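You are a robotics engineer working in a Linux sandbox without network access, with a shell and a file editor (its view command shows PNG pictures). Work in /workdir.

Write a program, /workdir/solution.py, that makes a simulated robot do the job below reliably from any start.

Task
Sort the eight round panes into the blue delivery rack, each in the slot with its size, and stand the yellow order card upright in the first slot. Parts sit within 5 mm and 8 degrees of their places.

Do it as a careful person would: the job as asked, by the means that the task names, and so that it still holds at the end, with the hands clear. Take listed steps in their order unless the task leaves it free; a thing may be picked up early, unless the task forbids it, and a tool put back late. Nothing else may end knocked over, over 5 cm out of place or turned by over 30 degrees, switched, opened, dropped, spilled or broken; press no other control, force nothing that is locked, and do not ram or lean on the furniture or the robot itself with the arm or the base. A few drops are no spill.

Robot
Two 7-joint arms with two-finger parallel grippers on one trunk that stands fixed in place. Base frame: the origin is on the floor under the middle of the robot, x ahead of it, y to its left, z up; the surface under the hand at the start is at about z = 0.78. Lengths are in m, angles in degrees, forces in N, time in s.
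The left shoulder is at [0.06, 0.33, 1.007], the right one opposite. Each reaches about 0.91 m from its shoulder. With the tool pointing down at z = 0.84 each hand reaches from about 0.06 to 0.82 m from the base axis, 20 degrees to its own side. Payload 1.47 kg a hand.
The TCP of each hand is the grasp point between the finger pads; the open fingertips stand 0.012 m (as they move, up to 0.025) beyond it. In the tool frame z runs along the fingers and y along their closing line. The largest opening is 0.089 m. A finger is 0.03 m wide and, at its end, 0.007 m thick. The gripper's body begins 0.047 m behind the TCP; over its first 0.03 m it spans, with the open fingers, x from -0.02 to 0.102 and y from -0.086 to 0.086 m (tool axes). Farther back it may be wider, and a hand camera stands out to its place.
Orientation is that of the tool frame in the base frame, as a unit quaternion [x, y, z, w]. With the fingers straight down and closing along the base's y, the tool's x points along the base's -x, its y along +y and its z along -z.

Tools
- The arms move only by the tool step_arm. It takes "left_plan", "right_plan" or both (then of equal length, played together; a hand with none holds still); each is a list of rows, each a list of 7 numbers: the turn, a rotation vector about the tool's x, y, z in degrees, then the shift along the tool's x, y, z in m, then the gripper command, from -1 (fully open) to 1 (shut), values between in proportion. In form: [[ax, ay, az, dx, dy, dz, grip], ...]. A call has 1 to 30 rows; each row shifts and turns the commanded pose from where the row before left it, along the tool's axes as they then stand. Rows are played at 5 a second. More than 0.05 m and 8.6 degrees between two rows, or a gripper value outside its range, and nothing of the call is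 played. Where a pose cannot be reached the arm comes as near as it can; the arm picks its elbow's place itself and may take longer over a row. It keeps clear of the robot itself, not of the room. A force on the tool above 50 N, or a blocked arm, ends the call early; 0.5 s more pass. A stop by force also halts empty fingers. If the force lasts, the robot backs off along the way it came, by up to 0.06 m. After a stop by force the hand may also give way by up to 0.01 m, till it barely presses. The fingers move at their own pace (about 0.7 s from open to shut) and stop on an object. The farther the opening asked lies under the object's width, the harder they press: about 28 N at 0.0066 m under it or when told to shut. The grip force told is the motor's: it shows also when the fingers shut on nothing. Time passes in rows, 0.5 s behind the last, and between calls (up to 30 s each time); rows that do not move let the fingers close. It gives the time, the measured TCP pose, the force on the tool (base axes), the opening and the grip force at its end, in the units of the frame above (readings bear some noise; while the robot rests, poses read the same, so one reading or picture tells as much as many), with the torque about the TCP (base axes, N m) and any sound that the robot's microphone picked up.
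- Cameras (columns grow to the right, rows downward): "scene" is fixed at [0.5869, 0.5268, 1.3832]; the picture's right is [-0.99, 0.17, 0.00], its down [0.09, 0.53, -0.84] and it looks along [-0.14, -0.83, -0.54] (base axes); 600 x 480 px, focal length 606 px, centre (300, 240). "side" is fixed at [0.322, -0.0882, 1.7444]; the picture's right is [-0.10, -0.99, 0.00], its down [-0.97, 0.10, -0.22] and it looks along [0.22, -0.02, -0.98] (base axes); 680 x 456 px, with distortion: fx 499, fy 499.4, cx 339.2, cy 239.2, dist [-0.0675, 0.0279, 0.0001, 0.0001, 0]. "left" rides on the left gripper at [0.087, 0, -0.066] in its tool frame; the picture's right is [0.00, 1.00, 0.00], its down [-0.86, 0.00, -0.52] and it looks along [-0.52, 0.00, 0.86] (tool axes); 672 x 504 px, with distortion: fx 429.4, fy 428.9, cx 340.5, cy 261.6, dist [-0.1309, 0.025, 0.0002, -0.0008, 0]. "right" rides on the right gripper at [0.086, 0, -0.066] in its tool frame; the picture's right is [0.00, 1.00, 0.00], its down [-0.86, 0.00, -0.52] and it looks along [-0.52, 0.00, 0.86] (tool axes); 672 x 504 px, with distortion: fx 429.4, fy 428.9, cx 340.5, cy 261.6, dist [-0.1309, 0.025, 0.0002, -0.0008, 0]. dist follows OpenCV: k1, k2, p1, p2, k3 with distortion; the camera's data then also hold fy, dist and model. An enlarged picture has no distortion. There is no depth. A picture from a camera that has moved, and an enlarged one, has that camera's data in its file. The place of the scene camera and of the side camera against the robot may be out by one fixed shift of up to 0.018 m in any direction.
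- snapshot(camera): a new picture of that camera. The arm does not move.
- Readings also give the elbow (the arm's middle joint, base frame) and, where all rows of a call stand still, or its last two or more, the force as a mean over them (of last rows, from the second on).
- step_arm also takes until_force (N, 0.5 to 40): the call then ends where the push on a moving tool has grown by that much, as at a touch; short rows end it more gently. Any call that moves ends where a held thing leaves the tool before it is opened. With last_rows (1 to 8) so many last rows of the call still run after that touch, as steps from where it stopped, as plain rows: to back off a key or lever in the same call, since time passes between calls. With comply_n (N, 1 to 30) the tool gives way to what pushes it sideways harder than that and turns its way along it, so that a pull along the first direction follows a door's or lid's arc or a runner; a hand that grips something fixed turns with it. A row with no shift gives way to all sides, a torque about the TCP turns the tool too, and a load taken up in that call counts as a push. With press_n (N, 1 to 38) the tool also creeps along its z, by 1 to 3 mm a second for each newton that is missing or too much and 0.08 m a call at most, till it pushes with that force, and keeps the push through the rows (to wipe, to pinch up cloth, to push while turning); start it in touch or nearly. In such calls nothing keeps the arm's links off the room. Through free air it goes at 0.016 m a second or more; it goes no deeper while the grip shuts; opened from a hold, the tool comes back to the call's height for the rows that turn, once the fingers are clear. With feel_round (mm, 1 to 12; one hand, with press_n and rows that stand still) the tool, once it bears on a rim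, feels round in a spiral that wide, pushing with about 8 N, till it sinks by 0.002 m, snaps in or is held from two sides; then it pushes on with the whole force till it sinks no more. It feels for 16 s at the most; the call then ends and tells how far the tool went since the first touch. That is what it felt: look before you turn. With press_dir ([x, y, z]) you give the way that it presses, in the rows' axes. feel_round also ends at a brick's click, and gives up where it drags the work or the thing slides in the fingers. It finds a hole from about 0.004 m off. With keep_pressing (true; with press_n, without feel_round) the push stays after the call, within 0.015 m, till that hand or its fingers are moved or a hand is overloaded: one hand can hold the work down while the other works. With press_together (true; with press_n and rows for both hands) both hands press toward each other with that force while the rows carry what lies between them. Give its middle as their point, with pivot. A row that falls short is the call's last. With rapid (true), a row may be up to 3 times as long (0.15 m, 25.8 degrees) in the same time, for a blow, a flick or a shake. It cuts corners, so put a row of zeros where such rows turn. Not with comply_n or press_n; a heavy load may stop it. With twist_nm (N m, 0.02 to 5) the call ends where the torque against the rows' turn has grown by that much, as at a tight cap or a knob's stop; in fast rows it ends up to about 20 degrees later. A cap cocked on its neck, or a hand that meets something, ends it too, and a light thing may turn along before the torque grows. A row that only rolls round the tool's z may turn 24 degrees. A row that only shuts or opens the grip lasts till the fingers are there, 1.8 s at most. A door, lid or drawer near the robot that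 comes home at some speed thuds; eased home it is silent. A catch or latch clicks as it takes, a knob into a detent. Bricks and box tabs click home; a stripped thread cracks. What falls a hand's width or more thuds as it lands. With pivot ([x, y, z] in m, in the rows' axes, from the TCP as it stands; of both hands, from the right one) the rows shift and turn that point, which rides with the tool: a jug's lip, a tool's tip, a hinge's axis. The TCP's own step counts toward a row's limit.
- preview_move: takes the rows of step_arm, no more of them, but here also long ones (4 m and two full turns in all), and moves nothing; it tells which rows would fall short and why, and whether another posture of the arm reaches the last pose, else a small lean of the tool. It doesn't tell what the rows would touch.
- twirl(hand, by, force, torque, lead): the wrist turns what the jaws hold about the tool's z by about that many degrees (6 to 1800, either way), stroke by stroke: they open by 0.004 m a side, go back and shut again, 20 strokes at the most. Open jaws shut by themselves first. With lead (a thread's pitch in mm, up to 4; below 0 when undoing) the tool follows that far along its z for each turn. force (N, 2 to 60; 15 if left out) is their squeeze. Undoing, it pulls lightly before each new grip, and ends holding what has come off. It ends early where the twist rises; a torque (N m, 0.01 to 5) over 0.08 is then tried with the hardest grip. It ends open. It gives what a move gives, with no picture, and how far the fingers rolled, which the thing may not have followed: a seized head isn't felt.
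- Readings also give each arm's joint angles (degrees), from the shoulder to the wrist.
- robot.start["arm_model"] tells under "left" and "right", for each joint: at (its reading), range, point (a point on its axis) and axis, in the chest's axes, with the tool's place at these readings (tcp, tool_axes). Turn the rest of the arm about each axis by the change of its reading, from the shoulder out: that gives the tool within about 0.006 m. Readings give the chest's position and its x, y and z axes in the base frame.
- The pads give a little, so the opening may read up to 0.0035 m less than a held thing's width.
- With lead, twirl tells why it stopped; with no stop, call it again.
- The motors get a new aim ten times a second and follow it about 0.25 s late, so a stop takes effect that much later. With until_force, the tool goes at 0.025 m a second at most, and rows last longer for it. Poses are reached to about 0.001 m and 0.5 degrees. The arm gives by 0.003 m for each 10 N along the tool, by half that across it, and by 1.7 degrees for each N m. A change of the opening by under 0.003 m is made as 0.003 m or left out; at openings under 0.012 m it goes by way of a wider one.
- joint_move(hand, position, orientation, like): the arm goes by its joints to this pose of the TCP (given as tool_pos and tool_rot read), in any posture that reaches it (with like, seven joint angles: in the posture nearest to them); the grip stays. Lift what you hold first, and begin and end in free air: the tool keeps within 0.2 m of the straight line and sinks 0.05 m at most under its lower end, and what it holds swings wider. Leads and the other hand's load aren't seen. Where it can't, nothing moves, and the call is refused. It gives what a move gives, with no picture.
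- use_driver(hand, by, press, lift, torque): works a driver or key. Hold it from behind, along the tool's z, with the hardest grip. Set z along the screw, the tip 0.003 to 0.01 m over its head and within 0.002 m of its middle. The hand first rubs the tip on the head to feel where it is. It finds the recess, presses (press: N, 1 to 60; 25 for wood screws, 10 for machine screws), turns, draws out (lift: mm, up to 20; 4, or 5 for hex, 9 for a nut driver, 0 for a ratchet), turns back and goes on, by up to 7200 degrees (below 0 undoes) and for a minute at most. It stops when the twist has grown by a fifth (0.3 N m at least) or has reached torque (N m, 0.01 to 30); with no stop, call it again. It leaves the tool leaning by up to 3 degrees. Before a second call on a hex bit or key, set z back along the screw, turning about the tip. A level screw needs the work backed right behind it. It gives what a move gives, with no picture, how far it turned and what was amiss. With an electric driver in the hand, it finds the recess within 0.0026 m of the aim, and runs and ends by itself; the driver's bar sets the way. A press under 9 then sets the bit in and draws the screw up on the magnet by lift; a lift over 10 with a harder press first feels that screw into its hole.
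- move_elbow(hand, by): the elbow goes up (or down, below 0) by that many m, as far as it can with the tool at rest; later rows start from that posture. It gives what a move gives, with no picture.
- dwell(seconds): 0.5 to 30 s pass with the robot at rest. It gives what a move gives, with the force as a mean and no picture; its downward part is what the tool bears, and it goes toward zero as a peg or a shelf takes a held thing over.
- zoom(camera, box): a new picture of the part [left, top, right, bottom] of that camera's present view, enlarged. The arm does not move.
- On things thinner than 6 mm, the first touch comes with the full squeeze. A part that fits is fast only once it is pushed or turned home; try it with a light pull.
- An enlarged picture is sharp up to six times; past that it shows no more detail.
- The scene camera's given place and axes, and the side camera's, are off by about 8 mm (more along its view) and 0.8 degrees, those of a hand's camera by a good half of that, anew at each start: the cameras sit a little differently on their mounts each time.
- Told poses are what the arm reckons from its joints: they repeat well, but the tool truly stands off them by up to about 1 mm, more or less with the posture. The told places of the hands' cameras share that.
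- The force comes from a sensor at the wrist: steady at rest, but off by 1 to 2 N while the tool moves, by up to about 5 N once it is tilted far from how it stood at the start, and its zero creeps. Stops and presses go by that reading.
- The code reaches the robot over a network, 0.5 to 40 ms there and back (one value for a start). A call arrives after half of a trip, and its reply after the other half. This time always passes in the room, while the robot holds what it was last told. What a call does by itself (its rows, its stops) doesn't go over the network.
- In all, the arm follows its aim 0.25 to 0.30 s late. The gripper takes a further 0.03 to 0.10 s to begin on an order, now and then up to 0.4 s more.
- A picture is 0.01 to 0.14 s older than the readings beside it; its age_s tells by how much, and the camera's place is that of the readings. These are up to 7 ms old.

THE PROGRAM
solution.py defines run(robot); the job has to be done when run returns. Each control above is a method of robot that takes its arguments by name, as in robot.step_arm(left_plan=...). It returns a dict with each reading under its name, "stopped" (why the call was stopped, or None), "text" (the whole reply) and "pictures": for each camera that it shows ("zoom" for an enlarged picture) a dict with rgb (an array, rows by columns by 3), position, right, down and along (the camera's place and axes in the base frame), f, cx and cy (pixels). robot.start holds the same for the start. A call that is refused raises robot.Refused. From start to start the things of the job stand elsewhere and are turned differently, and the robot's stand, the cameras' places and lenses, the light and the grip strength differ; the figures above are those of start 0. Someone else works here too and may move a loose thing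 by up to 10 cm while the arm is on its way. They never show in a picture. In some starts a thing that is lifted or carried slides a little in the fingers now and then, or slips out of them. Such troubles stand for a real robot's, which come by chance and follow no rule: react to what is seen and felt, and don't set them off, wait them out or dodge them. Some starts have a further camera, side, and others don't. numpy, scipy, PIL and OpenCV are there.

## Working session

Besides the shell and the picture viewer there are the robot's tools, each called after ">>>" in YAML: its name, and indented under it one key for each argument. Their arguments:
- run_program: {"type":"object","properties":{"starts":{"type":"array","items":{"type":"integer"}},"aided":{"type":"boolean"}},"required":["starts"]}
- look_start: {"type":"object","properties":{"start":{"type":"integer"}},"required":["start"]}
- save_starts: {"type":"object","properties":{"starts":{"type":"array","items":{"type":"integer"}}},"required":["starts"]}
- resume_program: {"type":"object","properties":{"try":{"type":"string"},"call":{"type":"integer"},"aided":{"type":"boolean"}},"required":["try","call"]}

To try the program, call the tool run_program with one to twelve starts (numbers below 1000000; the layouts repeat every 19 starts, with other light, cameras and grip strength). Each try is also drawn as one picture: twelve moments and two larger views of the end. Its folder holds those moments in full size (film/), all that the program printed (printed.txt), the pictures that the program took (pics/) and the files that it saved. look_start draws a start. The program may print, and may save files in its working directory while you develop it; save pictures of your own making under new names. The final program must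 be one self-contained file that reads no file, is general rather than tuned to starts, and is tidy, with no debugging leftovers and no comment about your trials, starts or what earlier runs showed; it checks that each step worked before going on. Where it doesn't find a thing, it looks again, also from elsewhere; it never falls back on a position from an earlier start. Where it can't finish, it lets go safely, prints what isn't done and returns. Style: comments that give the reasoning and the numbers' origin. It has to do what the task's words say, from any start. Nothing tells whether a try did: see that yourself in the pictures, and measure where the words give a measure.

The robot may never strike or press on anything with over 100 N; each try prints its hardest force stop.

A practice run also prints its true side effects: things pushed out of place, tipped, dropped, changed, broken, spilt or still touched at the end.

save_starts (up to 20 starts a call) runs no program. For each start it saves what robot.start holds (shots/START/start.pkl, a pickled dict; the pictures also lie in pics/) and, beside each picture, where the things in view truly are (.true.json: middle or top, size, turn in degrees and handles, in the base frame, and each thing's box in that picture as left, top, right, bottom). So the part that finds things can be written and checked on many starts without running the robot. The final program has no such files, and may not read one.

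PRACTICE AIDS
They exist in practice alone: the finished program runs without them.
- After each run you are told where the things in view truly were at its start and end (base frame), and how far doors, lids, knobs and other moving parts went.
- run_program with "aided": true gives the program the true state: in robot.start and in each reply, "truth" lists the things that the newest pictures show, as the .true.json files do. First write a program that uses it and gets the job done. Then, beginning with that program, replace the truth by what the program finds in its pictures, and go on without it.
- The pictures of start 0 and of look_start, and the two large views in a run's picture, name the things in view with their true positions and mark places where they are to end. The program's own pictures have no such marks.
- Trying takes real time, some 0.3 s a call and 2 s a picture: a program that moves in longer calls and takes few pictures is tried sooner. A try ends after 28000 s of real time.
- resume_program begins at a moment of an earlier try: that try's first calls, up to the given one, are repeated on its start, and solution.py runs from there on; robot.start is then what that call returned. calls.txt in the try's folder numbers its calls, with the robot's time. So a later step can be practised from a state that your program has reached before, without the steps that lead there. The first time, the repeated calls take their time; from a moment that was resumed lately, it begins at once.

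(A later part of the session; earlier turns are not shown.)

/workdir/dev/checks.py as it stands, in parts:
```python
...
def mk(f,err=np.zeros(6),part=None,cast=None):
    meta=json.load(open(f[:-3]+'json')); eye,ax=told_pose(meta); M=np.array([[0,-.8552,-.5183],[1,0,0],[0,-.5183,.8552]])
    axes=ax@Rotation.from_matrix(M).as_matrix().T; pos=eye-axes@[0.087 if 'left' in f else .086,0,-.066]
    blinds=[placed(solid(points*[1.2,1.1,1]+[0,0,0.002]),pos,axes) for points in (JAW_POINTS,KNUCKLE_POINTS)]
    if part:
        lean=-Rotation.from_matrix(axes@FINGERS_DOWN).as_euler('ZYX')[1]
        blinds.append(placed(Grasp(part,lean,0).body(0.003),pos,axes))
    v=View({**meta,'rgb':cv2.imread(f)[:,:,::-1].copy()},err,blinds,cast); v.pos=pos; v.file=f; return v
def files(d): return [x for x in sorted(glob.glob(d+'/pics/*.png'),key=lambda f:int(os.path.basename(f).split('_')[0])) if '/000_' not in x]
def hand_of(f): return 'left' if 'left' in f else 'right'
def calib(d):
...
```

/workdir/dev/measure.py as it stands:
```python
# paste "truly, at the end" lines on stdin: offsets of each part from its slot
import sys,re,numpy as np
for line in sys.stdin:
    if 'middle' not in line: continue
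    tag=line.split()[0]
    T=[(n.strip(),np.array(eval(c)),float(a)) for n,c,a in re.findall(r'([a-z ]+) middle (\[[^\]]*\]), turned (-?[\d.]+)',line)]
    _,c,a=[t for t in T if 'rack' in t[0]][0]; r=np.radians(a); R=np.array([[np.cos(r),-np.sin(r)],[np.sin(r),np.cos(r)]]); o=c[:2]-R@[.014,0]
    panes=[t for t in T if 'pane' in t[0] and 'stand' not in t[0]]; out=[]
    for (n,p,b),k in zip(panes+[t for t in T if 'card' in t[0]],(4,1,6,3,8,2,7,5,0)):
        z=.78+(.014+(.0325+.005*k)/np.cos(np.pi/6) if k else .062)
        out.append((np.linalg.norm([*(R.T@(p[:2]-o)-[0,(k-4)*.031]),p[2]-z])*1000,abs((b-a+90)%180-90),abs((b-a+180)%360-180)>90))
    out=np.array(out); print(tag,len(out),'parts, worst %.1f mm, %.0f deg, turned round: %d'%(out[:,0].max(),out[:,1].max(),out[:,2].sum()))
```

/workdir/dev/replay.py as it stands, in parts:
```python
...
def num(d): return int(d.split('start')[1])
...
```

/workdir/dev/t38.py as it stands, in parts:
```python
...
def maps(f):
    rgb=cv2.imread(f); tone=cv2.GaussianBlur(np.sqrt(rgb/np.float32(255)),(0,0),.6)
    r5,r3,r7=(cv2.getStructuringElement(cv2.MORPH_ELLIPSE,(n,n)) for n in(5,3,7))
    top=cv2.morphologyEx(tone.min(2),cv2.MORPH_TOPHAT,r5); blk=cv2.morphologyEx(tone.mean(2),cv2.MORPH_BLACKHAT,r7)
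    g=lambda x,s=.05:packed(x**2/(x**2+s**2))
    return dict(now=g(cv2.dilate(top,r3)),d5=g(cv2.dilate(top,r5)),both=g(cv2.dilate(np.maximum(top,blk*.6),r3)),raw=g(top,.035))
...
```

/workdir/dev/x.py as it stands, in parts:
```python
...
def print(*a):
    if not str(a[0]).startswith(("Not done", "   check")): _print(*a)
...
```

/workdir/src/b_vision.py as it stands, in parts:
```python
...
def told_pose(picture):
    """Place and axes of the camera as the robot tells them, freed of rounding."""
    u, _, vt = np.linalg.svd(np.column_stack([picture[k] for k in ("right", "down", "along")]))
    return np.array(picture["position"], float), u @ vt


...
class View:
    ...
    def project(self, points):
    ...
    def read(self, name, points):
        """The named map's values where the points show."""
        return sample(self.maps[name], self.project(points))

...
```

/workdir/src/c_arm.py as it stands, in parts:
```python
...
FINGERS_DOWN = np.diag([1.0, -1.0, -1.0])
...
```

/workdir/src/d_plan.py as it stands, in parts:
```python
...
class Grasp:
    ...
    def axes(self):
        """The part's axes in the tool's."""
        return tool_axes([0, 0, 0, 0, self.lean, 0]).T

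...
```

>>> run_program:
  starts: [61,62,63,64,65,66,67,68,69,70]

```text
start 61: the program ran to its end; ended at 488 s after 257 calls; force stops 0; side effects: none; picture: runs/027_start61/film.png
truly, at the start (base frame, m): delivery rack middle [0.474, -0.219, 0.809], turned 82.0 degrees; round pane middle [0.403, 0.082, 0.854], turned -100.0 degrees; round pane middle [0.434, 0.077, 0.837], turned -100.0 degrees; round pane middle [0.464, 0.071, 0.866], turned -100.0 degrees; round pane middle [0.495, 0.066, 0.849], turned -100.0 degrees; round pane middle [0.525, 0.061, 0.878], turned -100.0 degrees; round pane middle [0.556, 0.055, 0.843], turned -100.0 degrees; round pane middle [0.586, 0.05, 0.872], turned -100.0 degrees; round pane middle [0.617, 0.044, 0.86], turned -100.0 degrees; order card middle [0.373, 0.088, 0.842], turned -100.0 degrees; pane stand middle [0.495, 0.066, 0.809], turned -100.0 degrees; leaflet middle [0.786, -0.133, 0.913], turned -87.0 degrees; curled sandpaper middle [0.671, -0.432, 0.801], its own corners [[0.708, -0.457, 0.83], [0.633, -0.41, 0.83], [0.642, -0.394, 0.81], [0.717, -0.44, 0.809]], 36% lying open
truly, at the end (base frame, m): delivery rack middle [0.474, -0.219, 0.809], turned 82.0 degrees; round pane middle [0.472, -0.233, 0.854], turned 82.0 degrees; round pane middle [0.564, -0.247, 0.837], turned 82.0 degrees; round pane middle [0.41, -0.223, 0.866], turned 82.0 degrees; round pane middle [0.502, -0.237, 0.849], turned 82.0 degrees; round pane middle [0.349, -0.214, 0.878], turned 81.0 degrees; round pane middle [0.534, -0.242, 0.843], turned 82.0 degrees; round pane middle [0.38, -0.219, 0.872], turned 82.0 degrees; round pane middle [0.442, -0.228, 0.86], turned 82.0 degrees; order card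 middle [0.594, -0.25, 0.842], turned 82.0 degrees
The order card slid 15 mm in the fingers: taking a new grip.
The order card slid 24 mm in the fingers: taking a new grip.
The eight panes and the order card stand in their slots.

start 62: the program ran to its end; ended at 435 s after 241 calls; force stops 0; side effects: none; picture: runs/027_start62/film.png
truly, at the start (base frame, m): delivery rack middle [0.467, -0.241, 0.809], turned -7.0 degrees; round pane middle [0.373, 0.077, 0.854], turned -104.0 degrees; round pane middle [0.403, 0.07, 0.837], turned -104.0 degrees; round pane middle [0.433, 0.062, 0.866], turned -104.0 degrees; round pane middle [0.463, 0.055, 0.849], turned -104.0 degrees; round pane middle [0.493, 0.048, 0.878], turned -104.0 degrees; round pane middle [0.523, 0.041, 0.843], turned -104.0 degrees; round pane middle [0.553, 0.033, 0.872], turned -104.0 degrees; round pane middle [0.584, 0.026, 0.86], turned -104.0 degrees; order card middle [0.342, 0.084, 0.842], turned -104.0 degrees; pane stand middle [0.463, 0.055, 0.809], turned -104.0 degrees
truly, at the end (base frame, m): delivery rack middle [0.467, -0.241, 0.809], turned -7.0 degrees; round pane middle [0.453, -0.239, 0.854], turned -7.0 degrees; round pane middle [0.442, -0.331, 0.837], turned -7.0 degrees; round pane middle [0.46, -0.178, 0.866], turned -7.0 degrees; round pane middle [0.449, -0.271, 0.849], turned -7.0 degrees; round pane middle [0.468, -0.117, 0.878], turned -7.0 degrees; round pane middle [0.446, -0.301, 0.843], turned -7.0 degrees; round pane middle [0.464, -0.147, 0.872], turned -7.0 degrees; round pane middle [0.457, -0.208, 0.86], turned -7.0 degrees; order card middle [0.44, -0.362, 0.842], turned -7.0 degrees
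The eight panes and the order card stand in their slots.

start 63: the program ran to its end; ended at 452 s after 247 calls; force stops 0; side effects: none; picture: runs/027_start63/film.png
truly, at the start (base frame, m): delivery rack middle [0.492, -0.182, 0.809], turned -126.0 degrees; round pane middle [0.444, 0.085, 0.854], turned -76.0 degrees; round pane middle [0.474, 0.092, 0.837], turned -76.0 degrees; round pane middle [0.504, 0.1, 0.866], turned -76.0 degrees; round pane middle [0.534, 0.107, 0.849], turned -76.0 degrees; round pane middle [0.564, 0.114, 0.878], turned -76.0 degrees; round pane middle [0.594, 0.122, 0.843], turned -76.0 degrees; round pane middle [0.625, 0.129, 0.872], turned -76.0 degrees; round pane middle [0.655, 0.136, 0.86], turned -76.0 degrees; order card middle [0.414, 0.078, 0.842], turned -76.0 degrees; pane stand middle [0.534, 0.107, 0.809], turned -76.0 degrees
truly, at the end (base frame, m): delivery rack middle [0.492, -0.182, 0.809], turned -126.0 degrees; round pane middle [0.5, -0.171, 0.854], turned -126.0 degrees; round pane middle [0.425, -0.116, 0.837], turned -127.0 degrees; round pane middle [0.55, -0.208, 0.866], turned -126.0 degrees; round pane middle [0.476, -0.153, 0.849], turned -127.0 degrees; round pane middle [0.6, -0.245, 0.878], turned -126.0 degrees; round pane middle [0.45, -0.134, 0.843], turned -126.0 degrees; round pane middle [0.575, -0.226, 0.872], turned -126.0 degrees; round pane middle [0.526, -0.19, 0.86], turned -126.0 degrees; order card middle [0.402, -0.098, 0.842], turned -126.0 degrees
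The eight panes and the order card stand in their slots.

start 64: the program ran to its end; ended at 498 s after 259 calls; force stops 0; side effects: none; picture: runs/027_start64/film.png
truly, at the start (base frame, m): delivery rack middle [0.565, -0.275, 0.809], turned 96.0 degrees; round pane middle [0.488, -0.083, 0.854], turned -68.0 degrees; round pane middle [0.517, -0.071, 0.837], turned -68.0 degrees; round pane middle [0.546, -0.06, 0.866], turned -68.0 degrees; round pane middle [0.574, -0.048, 0.849], turned -68.0 degrees; round pane middle [0.603, -0.036, 0.878], turned -68.0 degrees; round pane middle [0.632, -0.024, 0.843], turned -68.0 degrees; round pane middle [0.66, -0.013, 0.872], turned -68.0 degrees; round pane middle [0.689, -0.001, 0.86], turned -68.0 degrees; order card middle [0.46, -0.095, 0.842], turned -68.0 degrees; pane stand middle [0.574, -0.048, 0.809], turned -68.0 degrees
truly, at the end (base frame, m): delivery rack middle [0.565, -0.275, 0.809], turned 96.0 degrees; round pane middle [0.566, -0.289, 0.854], turned 96.0 degrees; round pane middle [0.66, -0.279, 0.837], turned 96.0 degrees; round pane middle [0.505, -0.295, 0.866], turned 96.0 degrees; round pane middle [0.598, -0.286, 0.849], turned 96.0 degrees; round pane middle [0.444, -0.302, 0.878], turned 96.0 degrees; round pane middle [0.628, -0.282, 0.843], turned 96.0 degrees; round pane middle [0.474, -0.299, 0.872], turned 96.0 degrees; round pane middle [0.536, -0.292, 0.86], turned 96.0 degrees; order card middle [0.689, -0.276, 0.842], turned 96.0 degrees
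The eight panes and the order card stand in their slots.

start 65: the program ran to its end; ended at 464 s after 253 calls; force stops 0; side effects: none; picture: runs/027_start65/film.png
truly, at the start (base frame, m): delivery rack middle [0.555, -0.191, 0.809], turned 156.0 degrees; round pane middle [0.502, 0.099, 0.854], turned -99.0 degrees; round pane middle [0.532, 0.094, 0.837], turned -99.0 degrees; round pane middle [0.563, 0.089, 0.866], turned -99.0 degrees; round pane middle [0.594, 0.084, 0.849], turned -99.0 degrees; round pane middle [0.624, 0.079, 0.878], turned -99.0 degrees; round pane middle [0.655, 0.074, 0.843], turned -99.0 degrees; round pane middle [0.685, 0.069, 0.872], turned -99.0 degrees; round pane middle [0.716, 0.064, 0.86], turned -99.0 degrees; order card middle [0.471, 0.104, 0.842], turned -99.0 degrees; pane stand middle [0.594, 0.084, 0.809], turned -99.0 degrees
truly, at the end (base frame, m): delivery rack middle [0.555, -0.191, 0.809], turned 156.0 degrees; round pane middle [0.568, -0.197, 0.854], turned 155.0 degrees; round pane middle [0.607, -0.112, 0.837], turned 156.0 degrees; round pane middle [0.543, -0.253, 0.866], turned 156.0 degrees; round pane middle [0.581, -0.168, 0.849], turned 155.0 degrees; round pane middle [0.517, -0.309, 0.878], turned 156.0 degrees; round pane middle [0.594, -0.14, 0.843], turned 156.0 degrees; round pane middle [0.53, -0.281, 0.872], turned 156.0 degrees; round pane middle [0.555, -0.225, 0.86], turned 156.0 degrees; order card middle [0.619, -0.083, 0.842], turned 156.0 degrees
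The order card slid 15 mm in the fingers: taking a new grip.
The eight panes and the order card stand in their slots.

start 66: the program ran to its end; ended at 439 s after 243 calls; force stops 0; side effects: none; picture: runs/027_start66/film.png
truly, at the start (base frame, m): delivery rack middle [0.547, -0.123, 0.809], turned -97.0 degrees; round pane middle [0.496, 0.119, 0.854], turned -73.0 degrees; round pane middle [0.526, 0.128, 0.837], turned -73.0 degrees; round pane middle [0.556, 0.137, 0.866], turned -73.0 degrees; round pane middle [0.585, 0.146, 0.849], turned -73.0 degrees; round pane middle [0.615, 0.156, 0.878], turned -73.0 degrees; round pane middle [0.644, 0.165, 0.843], turned -73.0 degrees; round pane middle [0.674, 0.174, 0.872], turned -73.0 degrees; round pane middle [0.704, 0.183, 0.86], turned -73.0 degrees; order card middle [0.467, 0.109, 0.842], turned -73.0 degrees; pane stand middle [0.585, 0.146, 0.809], turned -73.0 degrees
truly, at the end (base frame, m): delivery rack middle [0.547, -0.123, 0.809], turned -97.0 degrees; round pane middle [0.549, -0.109, 0.854], turned -97.0 degrees; round pane middle [0.457, -0.098, 0.837], turned -97.0 degrees; round pane middle [0.61, -0.117, 0.866], turned -97.0 degrees; round pane middle [0.518, -0.105, 0.849], turned -97.0 degrees; round pane middle [0.672, -0.124, 0.878], turned -96.0 degrees; round pane middle [0.487, -0.101, 0.843], turned -97.0 degrees; round pane middle [0.641, -0.12, 0.872], turned -97.0 degrees; round pane middle [0.58, -0.113, 0.86], turned -97.0 degrees; order card middle [0.426, -0.094, 0.842], turned -97.0 degrees
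The eight panes and the order card stand in their slots.

start 67: the program ran to its end; ended at 472 s after 250 calls; force stops 0; side effects: none; picture: runs/027_start67/film.png
truly, at the start (base frame, m): delivery rack middle [0.527, -0.181, 0.809], turned 74.0 degrees; round pane middle [0.442, 0.131, 0.854], turned -83.0 degrees; round pane middle [0.473, 0.135, 0.837], turned -83.0 degrees; round pane middle [0.503, 0.139, 0.866], turned -83.0 degrees; round pane middle [0.534, 0.142, 0.849], turned -83.0 degrees; round pane middle [0.565, 0.146, 0.878], turned -83.0 degrees; round pane middle [0.596, 0.149, 0.843], turned -83.0 degrees; round pane middle [0.627, 0.153, 0.872], turned -83.0 degrees; round pane middle [0.657, 0.157, 0.86], turned -83.0 degrees; order card middle [0.411, 0.128, 0.842], turned -83.0 degrees; pane stand middle [0.534, 0.142, 0.809], turned -83.0 degrees
truly, at the end (base frame, m): delivery rack middle [0.527, -0.181, 0.809], turned 74.0 degrees; round pane middle [0.523, -0.194, 0.854], turned 74.0 degrees; round pane middle [0.612, -0.22, 0.837], turned 74.0 degrees; round pane middle [0.464, -0.178, 0.866], turned 74.0 degrees; round pane middle [0.553, -0.203, 0.849], turned 74.0 degrees; round pane middle [0.403, -0.161, 0.878], turned 74.0 degrees; round pane middle [0.583, -0.212, 0.843], turned 74.0 degrees; round pane middle [0.434, -0.169, 0.872], turned 74.0 degrees; round pane middle [0.493, -0.186, 0.86], turned 74.0 degrees; order card middle [0.642, -0.229, 0.842], turned 74.0 degrees
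The order card slid 16 mm in the fingers: taking a new grip.
The eight panes and the order card stand in their slots.

start 68: the program ran to its end; ended at 417 s after 237 calls; force stops 0; side effects: none; picture: runs/027_start68/film.png
truly, at the start (base frame, m): delivery rack middle [0.489, -0.059, 0.809], turned -84.0 degrees; round pane middle [0.365, 0.179, 0.854], turned -100.0 degrees; round pane middle [0.396, 0.174, 0.837], turned -100.0 degrees; round pane middle [0.426, 0.169, 0.866], turned -100.0 degrees; round pane middle [0.457, 0.164, 0.849], turned -100.0 degrees; round pane middle [0.487, 0.158, 0.878], turned -100.0 degrees; round pane middle [0.518, 0.153, 0.843], turned -100.0 degrees; round pane middle [0.549, 0.148, 0.872], turned -100.0 degrees; round pane middle [0.579, 0.143, 0.86], turned -100.0 degrees; order card middle [0.335, 0.184, 0.842], turned -100.0 degrees; pane stand middle [0.457, 0.164, 0.809], turned -100.0 degrees; curled sandpaper middle [0.671, -0.282, 0.801], its own corners [[0.708, -0.307, 0.83], [0.633, -0.26, 0.83], [0.642, -0.244, 0.81], [0.717, -0.29, 0.809]], 36% lying open; crumpled tissue middle [0.584, -0.45, 0.796], its own corners [[0.555, -0.425, 0.78], [0.561, -0.479, 0.792], [0.606, -0.47, 0.78], [0.61, -0.44, 0.79]], 26% lying open; leaflet middle [0.768, 0.12, 0.913], turned -91.0 degrees
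truly, at the end (base frame, m): delivery rack middle [0.489, -0.059, 0.809], turned -84.0 degrees; round pane middle [0.488, -0.045, 0.855], turned -84.0 degrees; round pane middle [0.395, -0.055, 0.837], turned -84.0 degrees; round pane middle [0.55, -0.038, 0.866], turned -84.0 degrees; round pane middle [0.457, -0.048, 0.849], turned -84.0 degrees; round pane middle [0.611, -0.031, 0.878], turned -84.0 degrees; round pane middle [0.426, -0.052, 0.843], turned -84.0 degrees; round pane middle [0.58, -0.035, 0.872], turned -84.0 degrees; round pane middle [0.518, -0.042, 0.86], turned -84.0 degrees; order card middle [0.364, -0.059, 0.842], turned -84.0 degrees
The eight panes and the order card stand in their slots.

start 69: the program ran to its end; ended at 450 s after 249 calls; force stops 0; side effects: none; picture: runs/027_start69/film.png
truly, at the start (base frame, m): delivery rack middle [0.571, -0.055, 0.809], turned -160.0 degrees; round pane middle [0.425, 0.234, 0.854], turned -90.0 degrees; round pane middle [0.456, 0.234, 0.837], turned -90.0 degrees; round pane middle [0.487, 0.234, 0.866], turned -90.0 degrees; round pane middle [0.518, 0.233, 0.849], turned -90.0 degrees; round pane middle [0.549, 0.233, 0.878], turned -90.0 degrees; round pane middle [0.58, 0.233, 0.843], turned -90.0 degrees; round pane middle [0.611, 0.233, 0.872], turned -90.0 degrees; round pane middle [0.642, 0.233, 0.86], turned -90.0 degrees; order card middle [0.394, 0.234, 0.842], turned -90.0 degrees; pane stand middle [0.518, 0.233, 0.809], turned -90.0 degrees
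truly, at the end (base frame, m): delivery rack middle [0.571, -0.055, 0.809], turned -160.0 degrees; round pane middle [0.584, -0.051, 0.854], turned -160.0 degrees; round pane middle [0.552, 0.037, 0.837], turned -160.0 degrees; round pane middle [0.605, -0.109, 0.866], turned -160.0 degrees; round pane middle [0.574, -0.022, 0.849], turned -160.0 degrees; round pane middle [0.627, -0.167, 0.878], turned -160.0 degrees; round pane middle [0.563, 0.007, 0.843], turned -160.0 degrees; round pane middle [0.616, -0.138, 0.872], turned -160.0 degrees; round pane middle [0.595, -0.08, 0.86], turned -160.0 degrees; order card middle [0.542, 0.067, 0.842], turned -160.0 degrees
The order card slid 11 mm in the fingers: taking a new grip.
The eight panes and the order card stand in their slots.

start 70: the program ran to its end; ended at 423 s after 236 calls; force stops 0; side effects: none; picture: runs/027_start70/film.png
truly, at the start (base frame, m): delivery rack middle [0.571, -0.038, 0.809], turned -2.0 degrees; round pane middle [0.516, 0.256, 0.854], turned -102.0 degrees; round pane middle [0.546, 0.25, 0.837], turned -102.0 degrees; round pane middle [0.577, 0.244, 0.866], turned -102.0 degrees; round pane middle [0.607, 0.237, 0.849], turned -102.0 degrees; round pane middle [0.637, 0.231, 0.878], turned -102.0 degrees; round pane middle [0.668, 0.225, 0.843], turned -102.0 degrees; round pane middle [0.698, 0.219, 0.872], turned -102.0 degrees; round pane middle [0.728, 0.213, 0.86], turned -102.0 degrees; order card middle [0.485, 0.262, 0.842], turned -102.0 degrees
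truly, at the end (base frame, m): delivery rack middle [0.571, -0.038, 0.809], turned -2.0 degrees; round pane middle [0.557, -0.038, 0.854], turned -2.0 degrees; round pane middle [0.553, -0.131, 0.837], turned -2.0 degrees; round pane middle [0.56, 0.024, 0.866], turned -2.0 degrees; round pane middle [0.556, -0.069, 0.849], turned -2.0 degrees; round pane middle [0.563, 0.086, 0.878], turned -3.0 degrees; round pane middle [0.555, -0.1, 0.843], turned -2.0 degrees; round pane middle [0.561, 0.055, 0.872], turned -2.0 degrees; round pane middle [0.559, -0.007, 0.86], turned -2.0 degrees; order card middle [0.553, -0.162, 0.842], turned -2.0 degrees
The eight panes and the order card stand in their slots.
```

```bash
cd /workdir; python dev/measure.py <<'E'
61 delivery rack middle [0.474, -0.219, 0.809], turned 82.0 degrees; round pane middle [0.472, -0.233, 0.854], turned 82.0 degrees; round pane middle [0.564, -0.247, 0.837], turned 82.0 degrees; round pane middle [0.41, -0.223, 0.866], turned 82.0 degrees; round pane middle [0.502, -0.237, 0.849], turned 82.0 degrees; round pane middle [0.349, -0.214, 0.878], turned 81.0 degrees; round pane middle [0.534, -0.242, 0.843], turned 82.0 degrees; round pane middle [0.38, -0.219, 0.872], turned 82.0 degrees; round pane middle [0.442, -0.228, 0.86], turned 82.0 degrees; order card middle [0.594, -0.25, 0.842], turned 82.0 degrees
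62 delivery rack middle [0.467, -0.241, 0.809], turned -7.0 degrees; round pane middle [0.453, -0.239, 0.854], turned -7.0 degrees; round pane middle [0.442, -0.331, 0.837], turned -7.0 degrees; round pane middle [0.46, -0.178, 0.866], turned -7.0 degrees; round pane middle [0.449, -0.271, 0.849], turned -7.0 degrees; round pane middle [0.468, -0.117, 0.878], turned -7.0 degrees; round pane middle [0.446, -0.301, 0.843], turned -7.0 degrees; round pane middle [0.464, -0.147, 0.872], turned -7.0 degrees; round pane middle [0.457, -0.208, 0.86], turned -7.0 degrees; order card middle [0.44, -0.362, 0.842], turned -7.0 degrees
63 delivery rack middle [0.492, -0.182, 0.809], turned -126.0 degrees; round pane middle [0.5, -0.171, 0.854], turned -126.0 degrees; round pane middle [0.425, -0.116, 0.837], turned -127.0 degrees; round pane middle [0.55, -0.208, 0.866], turned -126.0 degrees; round pane middle [0.476, -0.153, 0.849], turned -127.0 degrees; round pane middle [0.6, -0.245, 0.878], turned -126.0 degrees; round pane middle [0.45, -0.134, 0.843], turned -126.0 degrees; round pane middle [0.575, -0.226, 0.872], turned -126.0 degrees; round pane middle [0.526, -0.19, 0.86], turned -126.0 degrees; order card middle [0.402, -0.098, 0.842], turned -126.0 degrees
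64 delivery rack middle [0.565, -0.275, 0.809], turned 96.0 degrees; round pane middle [0.566, -0.289, 0.854], turned 96.0 degrees; round pane middle [0.66, -0.279, 0.837], turned 96.0 degrees; round pane middle [0.505, -0.295, 0.866], turned 96.0 degrees; round pane middle [0.598, -0.286, 0.849], turned 96.0 degrees; round pane middle [0.444, -0.302, 0.878], turned 96.0 degrees; round pane middle [0.628, -0.282, 0.843], turned 96.0 degrees; round pane middle [0.474, -0.299, 0.872], turned 96.0 degrees; round pane middle [0.536, -0.292, 0.86], turned 96.0 degrees; order card middle [0.689, -0.276, 0.842], turned 96.0 degrees
65 delivery rack middle [0.555, -0.191, 0.809], turned 156.0 degrees; round pane middle [0.568, -0.197, 0.854], turned 155.0 degrees; round pane middle [0.607, -0.112, 0.837], turned 156.0 degrees; round pane middle [0.543, -0.253, 0.866], turned 156.0 degrees; round pane middle [0.581, -0.168, 0.849], turned 155.0 degrees; round pane middle [0.517, -0.309, 0.878], turned 156.0 degrees; round pane middle [0.594, -0.14, 0.843], turned 156.0 degrees; round pane middle [0.53, -0.281, 0.872], turned 156.0 degrees; round pane middle [0.555, -0.225, 0.86], turned 156.0 degrees; order card middle [0.619, -0.083, 0.842], turned 156.0 degrees
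66 delivery rack middle [0.547, -0.123, 0.809], turned -97.0 degrees; round pane middle [0.549, -0.109, 0.854], turned -97.0 degrees; round pane middle [0.457, -0.098, 0.837], turned -97.0 degrees; round pane middle [0.61, -0.117, 0.866], turned -97.0 degrees; round pane middle [0.518, -0.105, 0.849], turned -97.0 degrees; round pane middle [0.672, -0.124, 0.878], turned -96.0 degrees; round pane middle [0.487, -0.101, 0.843], turned -97.0 degrees; round pane middle [0.641, -0.12, 0.872], turned -97.0 degrees; round pane middle [0.58, -0.113, 0.86], turned -97.0 degrees; order card middle [0.426, -0.094, 0.842], turned -97.0 degrees
67 delivery rack middle [0.527, -0.181, 0.809], turned 74.0 degrees; round pane middle [0.523, -0.194, 0.854], turned 74.0 degrees; round pane middle [0.612, -0.22, 0.837], turned 74.0 degrees; round pane middle [0.464, -0.178, 0.866], turned 74.0 degrees; round pane middle [0.553, -0.203, 0.849], turned 74.0 degrees; round pane middle [0.403, -0.161, 0.878], turned 74.0 degrees; round pane middle [0.583, -0.212, 0.843], turned 74.0 degrees; round pane middle [0.434, -0.169, 0.872], turned 74.0 degrees; round pane middle [0.493, -0.186, 0.86], turned 74.0 degrees; order card middle [0.642, -0.229, 0.842], turned 74.0 degrees
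68 delivery rack middle [0.489, -0.059, 0.809], turned -84.0 degrees; round pane middle [0.488, -0.045, 0.855], turned -84.0 degrees; round pane middle [0.395, -0.055, 0.837], turned -84.0 degrees; round pane middle [0.55, -0.038, 0.866], turned -84.0 degrees; round pane middle [0.457, -0.048, 0.849], turned -84.0 degrees; round pane middle [0.611, -0.031, 0.878], turned -84.0 degrees; round pane middle [0.426, -0.052, 0.843], turned -84.0 degrees; round pane middle [0.58, -0.035, 0.872], turned -84.0 degrees; round pane middle [0.518, -0.042, 0.86], turned -84.0 degrees; order card middle [0.364, -0.059, 0.842], turned -84.0 degrees
69 delivery rack middle [0.571, -0.055, 0.809], turned -160.0 degrees; round pane middle [0.584, -0.051, 0.854], turned -160.0 degrees; round pane middle [0.552, 0.037, 0.837], turned -160.0 degrees; round pane middle [0.605, -0.109, 0.866], turned -160.0 degrees; round pane middle [0.574, -0.022, 0.849], turned -160.0 degrees; round pane middle [0.627, -0.167, 0.878], turned -160.0 degrees; round pane middle [0.563, 0.007, 0.843], turned -160.0 degrees; round pane middle [0.616, -0.138, 0.872], turned -160.0 degrees; round pane middle [0.595, -0.08, 0.86], turned -160.0 degrees; order card middle [0.542, 0.067, 0.842], turned -160.0 degrees
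70 delivery rack middle [0.571, -0.038, 0.809], turned -2.0 degrees; round pane middle [0.557, -0.038, 0.854], turned -2.0 degrees; round pane middle [0.553, -0.131, 0.837], turned -2.0 degrees; round pane middle [0.56, 0.024, 0.866], turned -2.0 degrees; round pane middle [0.556, -0.069, 0.849], turned -2.0 degrees; round pane middle [0.563, 0.086, 0.878], turned -3.0 degrees; round pane middle [0.555, -0.1, 0.843], turned -2.0 degrees; round pane middle [0.561, 0.055, 0.872], turned -2.0 degrees; round pane middle [0.559, -0.007, 0.86], turned -2.0 degrees; order card middle [0.553, -0.162, 0.842], turned -2.0 degrees
E
grep -h "slid " runs/01[4-6]*/printed.txt | cut -c1-30
cd dev; cat > t64.py <<'E'
from checks import *
rows=[]
for s in (61,65,67,69):
    F=files(f'/workdir/runs/027_start{s}'); G=F[12+6*8+2:-14]; print(s,len(F),[os.path.basename(g) for g in G])
    ims=[cv2.resize(cv2.imread(g)[170:400,290:390],None,fx=1.6,fy=1.6,interpolation=cv2.INTER_CUBIC) for g in G[:6]]
    rows+=ims+[np.zeros((368,10,3),np.uint8)]
k=len(rows)//2+1; a,b=np.hstack(rows[:12]),np.hstack(rows[12:]); w=max(a.shape[1],b.shape[1]); p=lambda x:np.pad(x,((0,4),(0,w-x.shape[1]),(0,0)))
cv2.imwrite('/workdir/v/slid.png',np.vstack([p(a),p(b)]))
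E
python t64.py
```

```text
61 9 parts, worst 1.7 mm, 1 deg, turned round: 0
62 9 parts, worst 2.0 mm, 0 deg, turned round: 0
63 9 parts, worst 2.1 mm, 1 deg, turned round: 0
64 9 parts, worst 1.1 mm, 0 deg, turned round: 0
65 9 parts, worst 1.4 mm, 1 deg, turned round: 0
66 9 parts, worst 0.7 mm, 1 deg, turned round: 0
67 9 parts, worst 1.2 mm, 0 deg, turned round: 0
68 9 parts, worst 1.2 mm, 0 deg, turned round: 0
69 9 parts, worst 1.1 mm, 0 deg, turned round: 0
70 9 parts, worst 1.7 mm, 1 deg, turned round: 0
The 85 mm pane slid 28 mm in t
The 85 mm pane slid 15 mm in t
The 115 mm pane slid 12 mm in 
The 145 mm pane slid 16 mm in 
The 95 mm pane slid 26 mm in t
The 135 mm pane slid 20 mm in 
The 75 mm pane slid 15 mm in t
The order card slid 16 mm in t
The order card slid 17 mm in t
The order card slid 17 mm in t
61 82 ['238_right.png', '240_right.png', '246_right.png', '248_right.png', '253_right.png', '255_right.png']
65 80 ['243_right.png', '245_right.png', '250_right.png', '252_right.png']
67 80 ['240_right.png', '242_right.png', '247_right.png', '249_right.png']
69 80 ['238_left.png', '240_left.png', '245_left.png', '247_left.png']
```

View /workdir/v/slid.png

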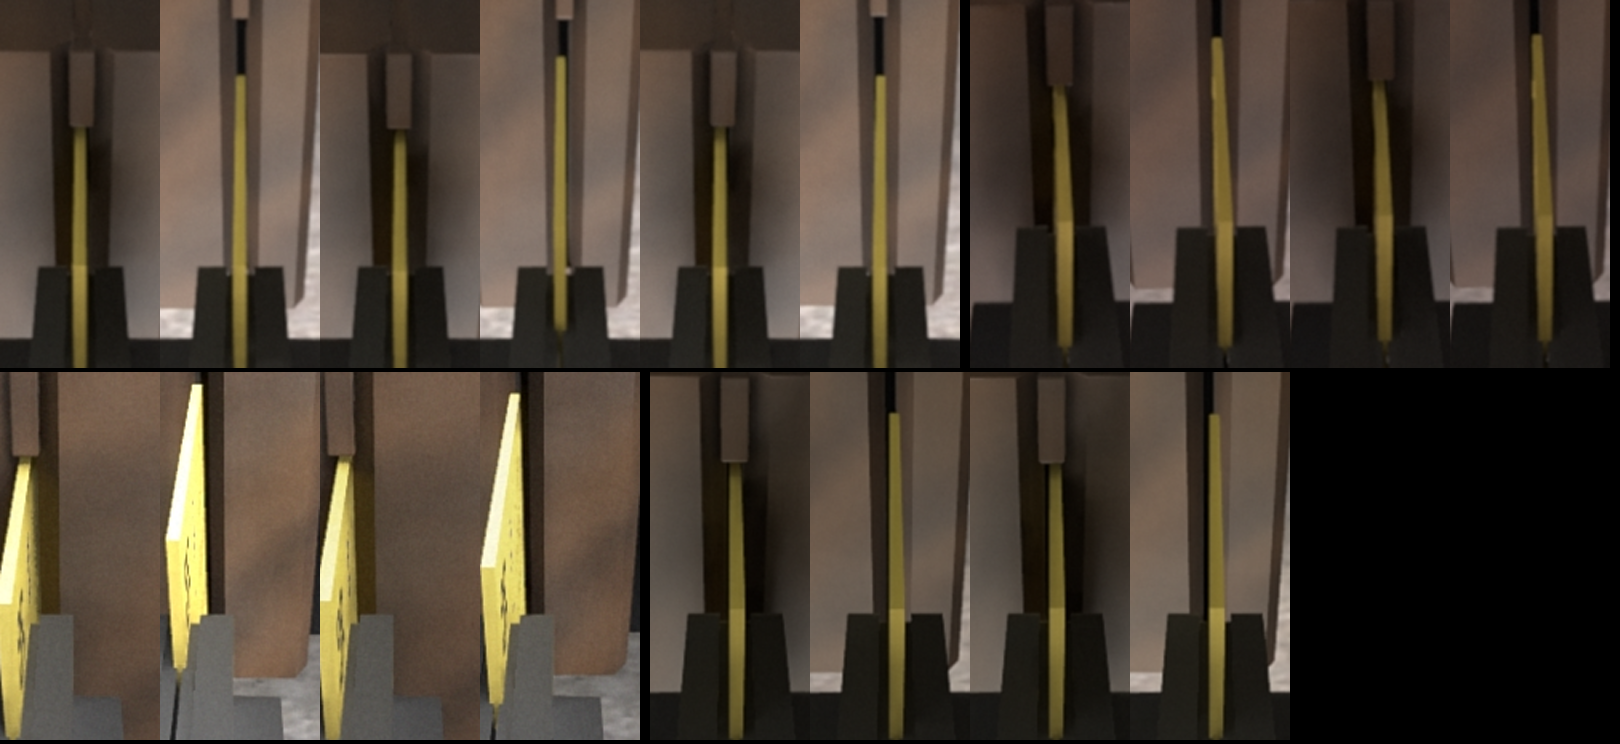

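```bash
cd /workdir/dev; cat > t65.py <<'E'
from checks import *
import matplotlib
E
python -c "import matplotlib" ; cat > t65.py <<'E'
from checks import *
cols=[]
for s in (61,65,67,69):
    d=f'/workdir/runs/027_start{s}'; F=files(d); C=calib(d); G=F[12+6*8+2:-14]
    for g in G:
        e,cast=C[hand_of(g)]; v=mk(g,e,None,cast)
        meta=json.load(open(g[:-3]+'json')); eye,ax=told_pose(meta); M=np.array([[0,-.8552,-.5183],[1,0,0],[0,-.5183,.8552]]); axes=ax@Rotation.from_matrix(M).as_matrix().T
        column,top=v.project(v.pos+axes@[.03,0,0]).astype(int)
        st=v.maps['card'][top:,column-16:column+17].max(1)-127.5; r=np.argmax(st<0)
        im=(np.sqrt(cv2.imread(g)/255.)*255).astype(np.uint8)[300:,column-16:column+17].copy(); im[top-300,:6]=(0,0,255); im[top+r-300,:6]=(0,255,0)
        cols+=[im,np.repeat(v.maps['card'][300:,column-4:column+5].max(1)[:,None,None],6,1).repeat(3,2)]
        print(s,top,r,round(np.degrees(-Rotation.from_matrix(axes@FINGERS_DOWN).as_euler('ZYX')[1])),end=' | ')
cv2.imwrite('/workdir/v/slid.png',cv2.resize(np.hstack(cols),None,fx=2.3,fy=2.8))
E
python t65.py
```

```text
61 352 104 0 | 61 352 63 0 | 61 352 106 0 | 61 352 40 0 | 61 352 67 0 | 61 352 62 0 | 65 325 107 0 | 65 325 66 0 | 65 325 68 0 | 65 325 67 0 | 67 336 69 0 | 67 336 26 0 | 67 336 71 0 | 67 336 50 0 | 69 339 112 0 | 69 339 82 0 | 69 339 113 0 | 69 339 90 0 | Traceback (most recent call last):
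  File "<string>", line 1, in <module>
    import matplotlib
ModuleNotFoundError: No module named 'matplotlib'
```

View /workdir/v/slid.png

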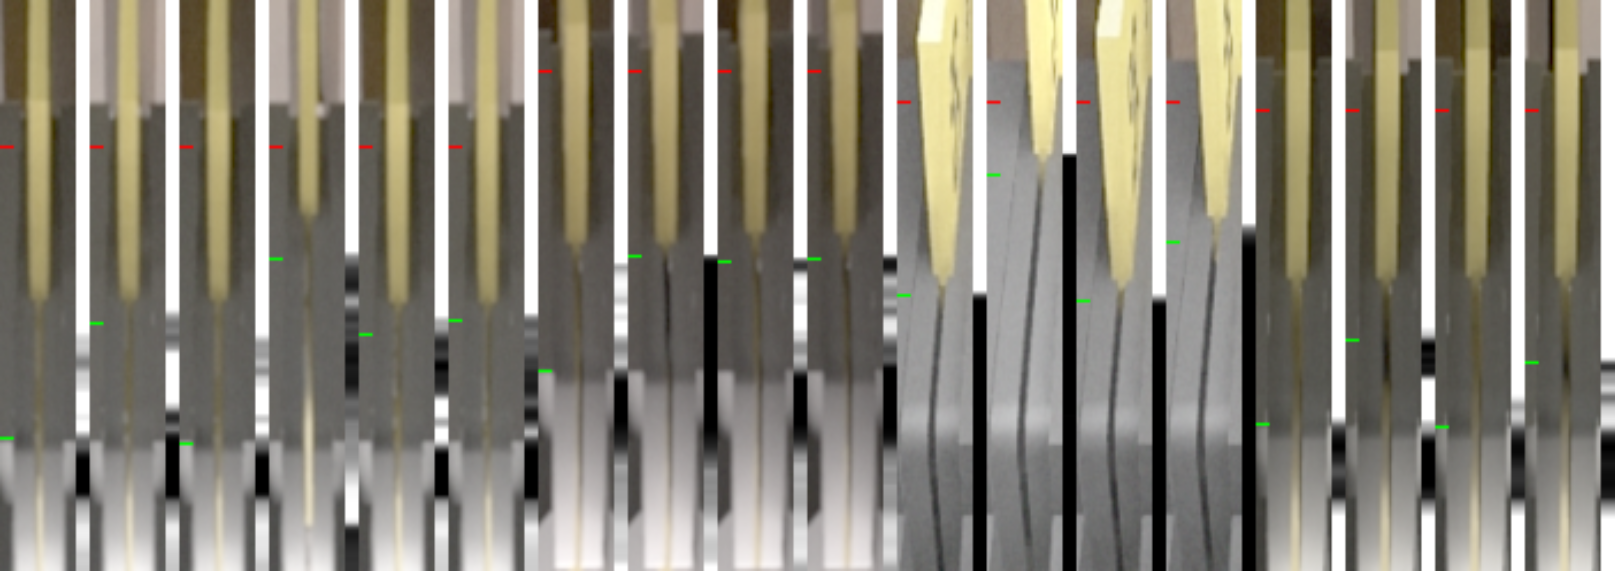

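```bash
cd /workdir/dev; cat > t66.py <<'E'
from checks import *
M=np.array([[0,-.8552,-.5183],[1,0,0],[0,-.5183,.8552]])
def prof(g,C):
    e,cast=C[hand_of(g)]; v=mk(g,e,None,cast); meta=json.load(open(g[:-3]+'json')); eye,ax=told_pose(meta); axes=ax@Rotation.from_matrix(M).as_matrix().T
    column,top=v.project(v.pos+axes@[.03,0,0]).astype(int); r=v.project(v.pos+axes@[.016,0,0])[1]-top
    return {k:v.maps[k][top:,column-16:column+17] for k in ('card','rim')},cv2.imread(g)[top-20:,column-16:column+17]
out=[]
for d in sorted(glob.glob('/workdir/runs/01[4-6]_start*')+glob.glob('/workdir/runs/027_start*'))[int(sys.argv[1])::2]:
    F=files(d); P=open(d+'/printed.txt').read()
    if 'Looking' in P: continue
    C=calib(d); n=P.count('order card slid'); G=F[-14-2*(n+1):-14]
    out+=[(num(d),prof(a,C),prof(b,C)) for a,b in zip(G[::2],G[1::2])]
pickle.dump(out,open(f'/workdir/v/t66_{sys.argv[1]}.pkl','wb'))
E
export OMP_NUM_THREADS=1; python t66.py 0 & python t66.py 1; wait; python - <<'E'
import pickle,numpy as np,cv2
R=sorted(sum((pickle.load(open(f'/workdir/v/t66_{k}.pkl','rb')) for k in (0,1)),[]),key=lambda r:r[0]); ims=[]
for s,(a,ia),(b,ib) in R:
    o=[]
    for w in (1,5,7,9):
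        f=lambda m:np.argmax(cv2.erode(m['card'],np.ones((1,w),np.uint8)).max(1)<128); o.append('%3d %3d'%(f(a),f(b)))
    print(s,' | '.join(o),'  w',(a['card'][10]>127).sum())
E
```

```text
31  77  82 |  70  60 |  57  57 |  56  55   w 18
32  50  46 |  44  43 |  42  42 |  41  41   w 23
33  63  62 |  59  59 |  58  58 |  57  56   w 25
34  71  68 |  62  61 |  60  59 |  58  58   w 13
35  76  74 |  68  68 |  65  66 |  64  65   w 27
36  78  78 |  71  69 |  64  61 |  61  60   w 28
38  79  74 |  68  65 |  62  62 |  60  59   w 22
39  61  61 |  59  58 |  58  58 |  57  57   w 19
40  70  69 |  56  58 |  55  56 |  52  52   w 12
42  72  83 |  62  62 |  58  59 |  57  57   w 19
43  65  65 |  61  61 |  60  60 |  60  59   w 19
44  68  68 |  65  65 |  63  63 |  62  62   w 18
45  61  61 |  55  54 |  53  52 |  51  51   w 30
46  66  77 |  61  62 |  59  59 |  58  58   w 18
47  62  61 |  58  58 |  57  57 |  56  56   w 24
48  60  59 |  56  56 |  55  55 |  53  53   w 15
49 104 104 |  64  75 |  58  57 |  57  56   w 25
51  59  60 |  50  48 |  46  47 |  45  45   w 19
52  65  63 |  61  60 |  58  58 |  57  57   w 18
53  88  74 |  61  60 |  59  58 |  57  56   w 13
54  62  19 |  59  17 |  58  15 |  57  14   w 19
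54  60  60 |  58  58 |  56  57 |  55  56   w 20
55  69  68 |  65  65 |  62  63 |  61  61   w 25
56  94  96 |  72  61 |  58  59 |  57  57   w 15
57 107 100 |  82  77 |  74  74 |  73  73   w 23
58  62  64 |  59  60 |  58  58 |  57  57   w 15
59  65  64 |  59  59 |  58  58 |  56  55   w 13
60 112  65 |  65  61 |  60  59 |  59  58   w 19
60 110  63 |  64  60 |  59  58 |  58  57   w 19
60 111  63 |  63  59 |  59  58 |  57  57   w 18
61 104  63 |  58  57 |  56  56 |  55  55   w 17
61 106  40 |  58  28 |  56  26 |  55  25   w 17
61  67  62 |  59  59 |  58  57 |  56  56   w 17
62  83  82 |  64  65 |  63  63 |  62  61   w 20
63  66  65 |  61  61 |  60  59 |  58  58   w 18
64  81  82 |  70  68 |  65  64 |  64  63   w 25
65 107  66 |  66  64 |  64  63 |  63  63   w 19
65  68  67 |  65  64 |  61  61 |  59  59   w 19
66  72  72 |  68  68 |  65  64 |  63  63   w 23
67  69  26 |  64  21 |  63  20 |  62  19   w 22
67  71  50 |  66  43 |  64  42 |  63  41   w 22
68  76  65 |  61  59 |  59  58 |  58  57   w 21
69 112  82 |  92  67 |  68  63 |  63  62   w 20
69 113  90 |  90  72 |  63  63 |  62  61   w 20
70  49  45 |  43  42 |  41  41 |  40  40   w 18
```

```bash
cd /workdir/dev; cat > t67.py <<'E'
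from checks import *
M=np.array([[0,-.8552,-.5183],[1,0,0],[0,-.5183,.8552]])
def tool(g):
    meta=json.load(open(g[:-3]+'json')); eye,ax=told_pose(meta); axes=ax@Rotation.from_matrix(M).as_matrix().T; return eye-axes@[.0865,0,-.066],axes
def prof(g,C):
    e,cast=C[hand_of(g)]; v=mk(g,e,None,cast); pos,axes=tool(g)
    column,top=v.project(v.pos+axes@[.03,0,0]).astype(int)
    return v.maps['rim'][top:,column-16:column+17],cv2.imread(g)[top-30:top+130,column-20:column+21]
out=[]
for d in sorted(glob.glob('/workdir/runs/01[4-6]_start*')+glob.glob('/workdir/runs/027_start*'))[int(sys.argv[1])::2]:
    if 'start50' in d: continue
    F=files(d); C=calib(d); P=[tool(g)[0] for g in F]
    for i in range(12,len(F)-14):
        dz=P[i+1][2]-P[i][2]
        if np.linalg.norm((P[i+1]-P[i])[:2])<.004 and .055<dz<.07: out.append((num(d),os.path.basename(F[i]),prof(F[i],C),prof(F[i+1],C)))
pickle.dump(out,open(f'/workdir/v/t67_{sys.argv[1]}.pkl','wb'))
E
export OMP_NUM_THREADS=1; python t67.py 0 & python t67.py 1; wait; python - <<'E'
import pickle,numpy as np,cv2
R=sorted(sum((pickle.load(open(f'/workdir/v/t67_{k}.pkl','rb')) for k in (0,1)),[]),key=lambda r:r[0]); ims=[]; D=[]
f=lambda m:np.cumsum(m.max(1)-127.5).argmax()
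for s,n,(a,ia),(b,ib) in R:
    d=(f(a)-f(b))/2.7; D.append(d)
    if abs(d)>6:
        print(s,n,f(a),f(b),end=' | ')
        for im,r in ((ia,f(a)),(ib,f(b))):
            im=np.pad((np.sqrt(im/255.)*255).astype(np.uint8),((0,160-len(im)),(0,0),(0,0))); im[min(159,30+r),:7]=(0,0,255); ims.append(im)
        ims.append(np.zeros((160,3,3),np.uint8))
print(len(D),np.histogram(D,[-50,-9,-6,-3,-1,1,3,6,9,50])[0])
k=(len(ims)//3+1)//2*3; a,b=np.hstack(ims[:k]),np.hstack(ims[k:]); b=np.pad(b,((0,0),(0,a.shape[1]-b.shape[1]),(0,0)))
cv2.imwrite('/workdir/v/slid.png',cv2.resize(np.vstack([a,b]),None,fx=1600/a.shape[1],fy=2.2))
E
```

```text
33 219_right.png 114 138 | 33 242_right.png 88 109 | 35 196_left.png 150 75 | 37 191_right.png 104 63 | 40 139_right.png 159 199 | 41 151_left.png 101 69 | 44 046_right.png 155 113 | 44 078_right.png 27 151 | 44 175_left.png 120 50 | 47 045_right.png 93 162 | 48 190_right.png 114 143 | 52 221_right.png 116 143 | 53 069_left.png 112 57 | 54 220_right.png 129 88 | 63 070_right.png 131 150 | 63 194_left.png 109 127 | 66 046_right.png 144 183 | 67 119_left.png 116 94 | 324 [  6   4   3  73 225   2   3   1   7]
```

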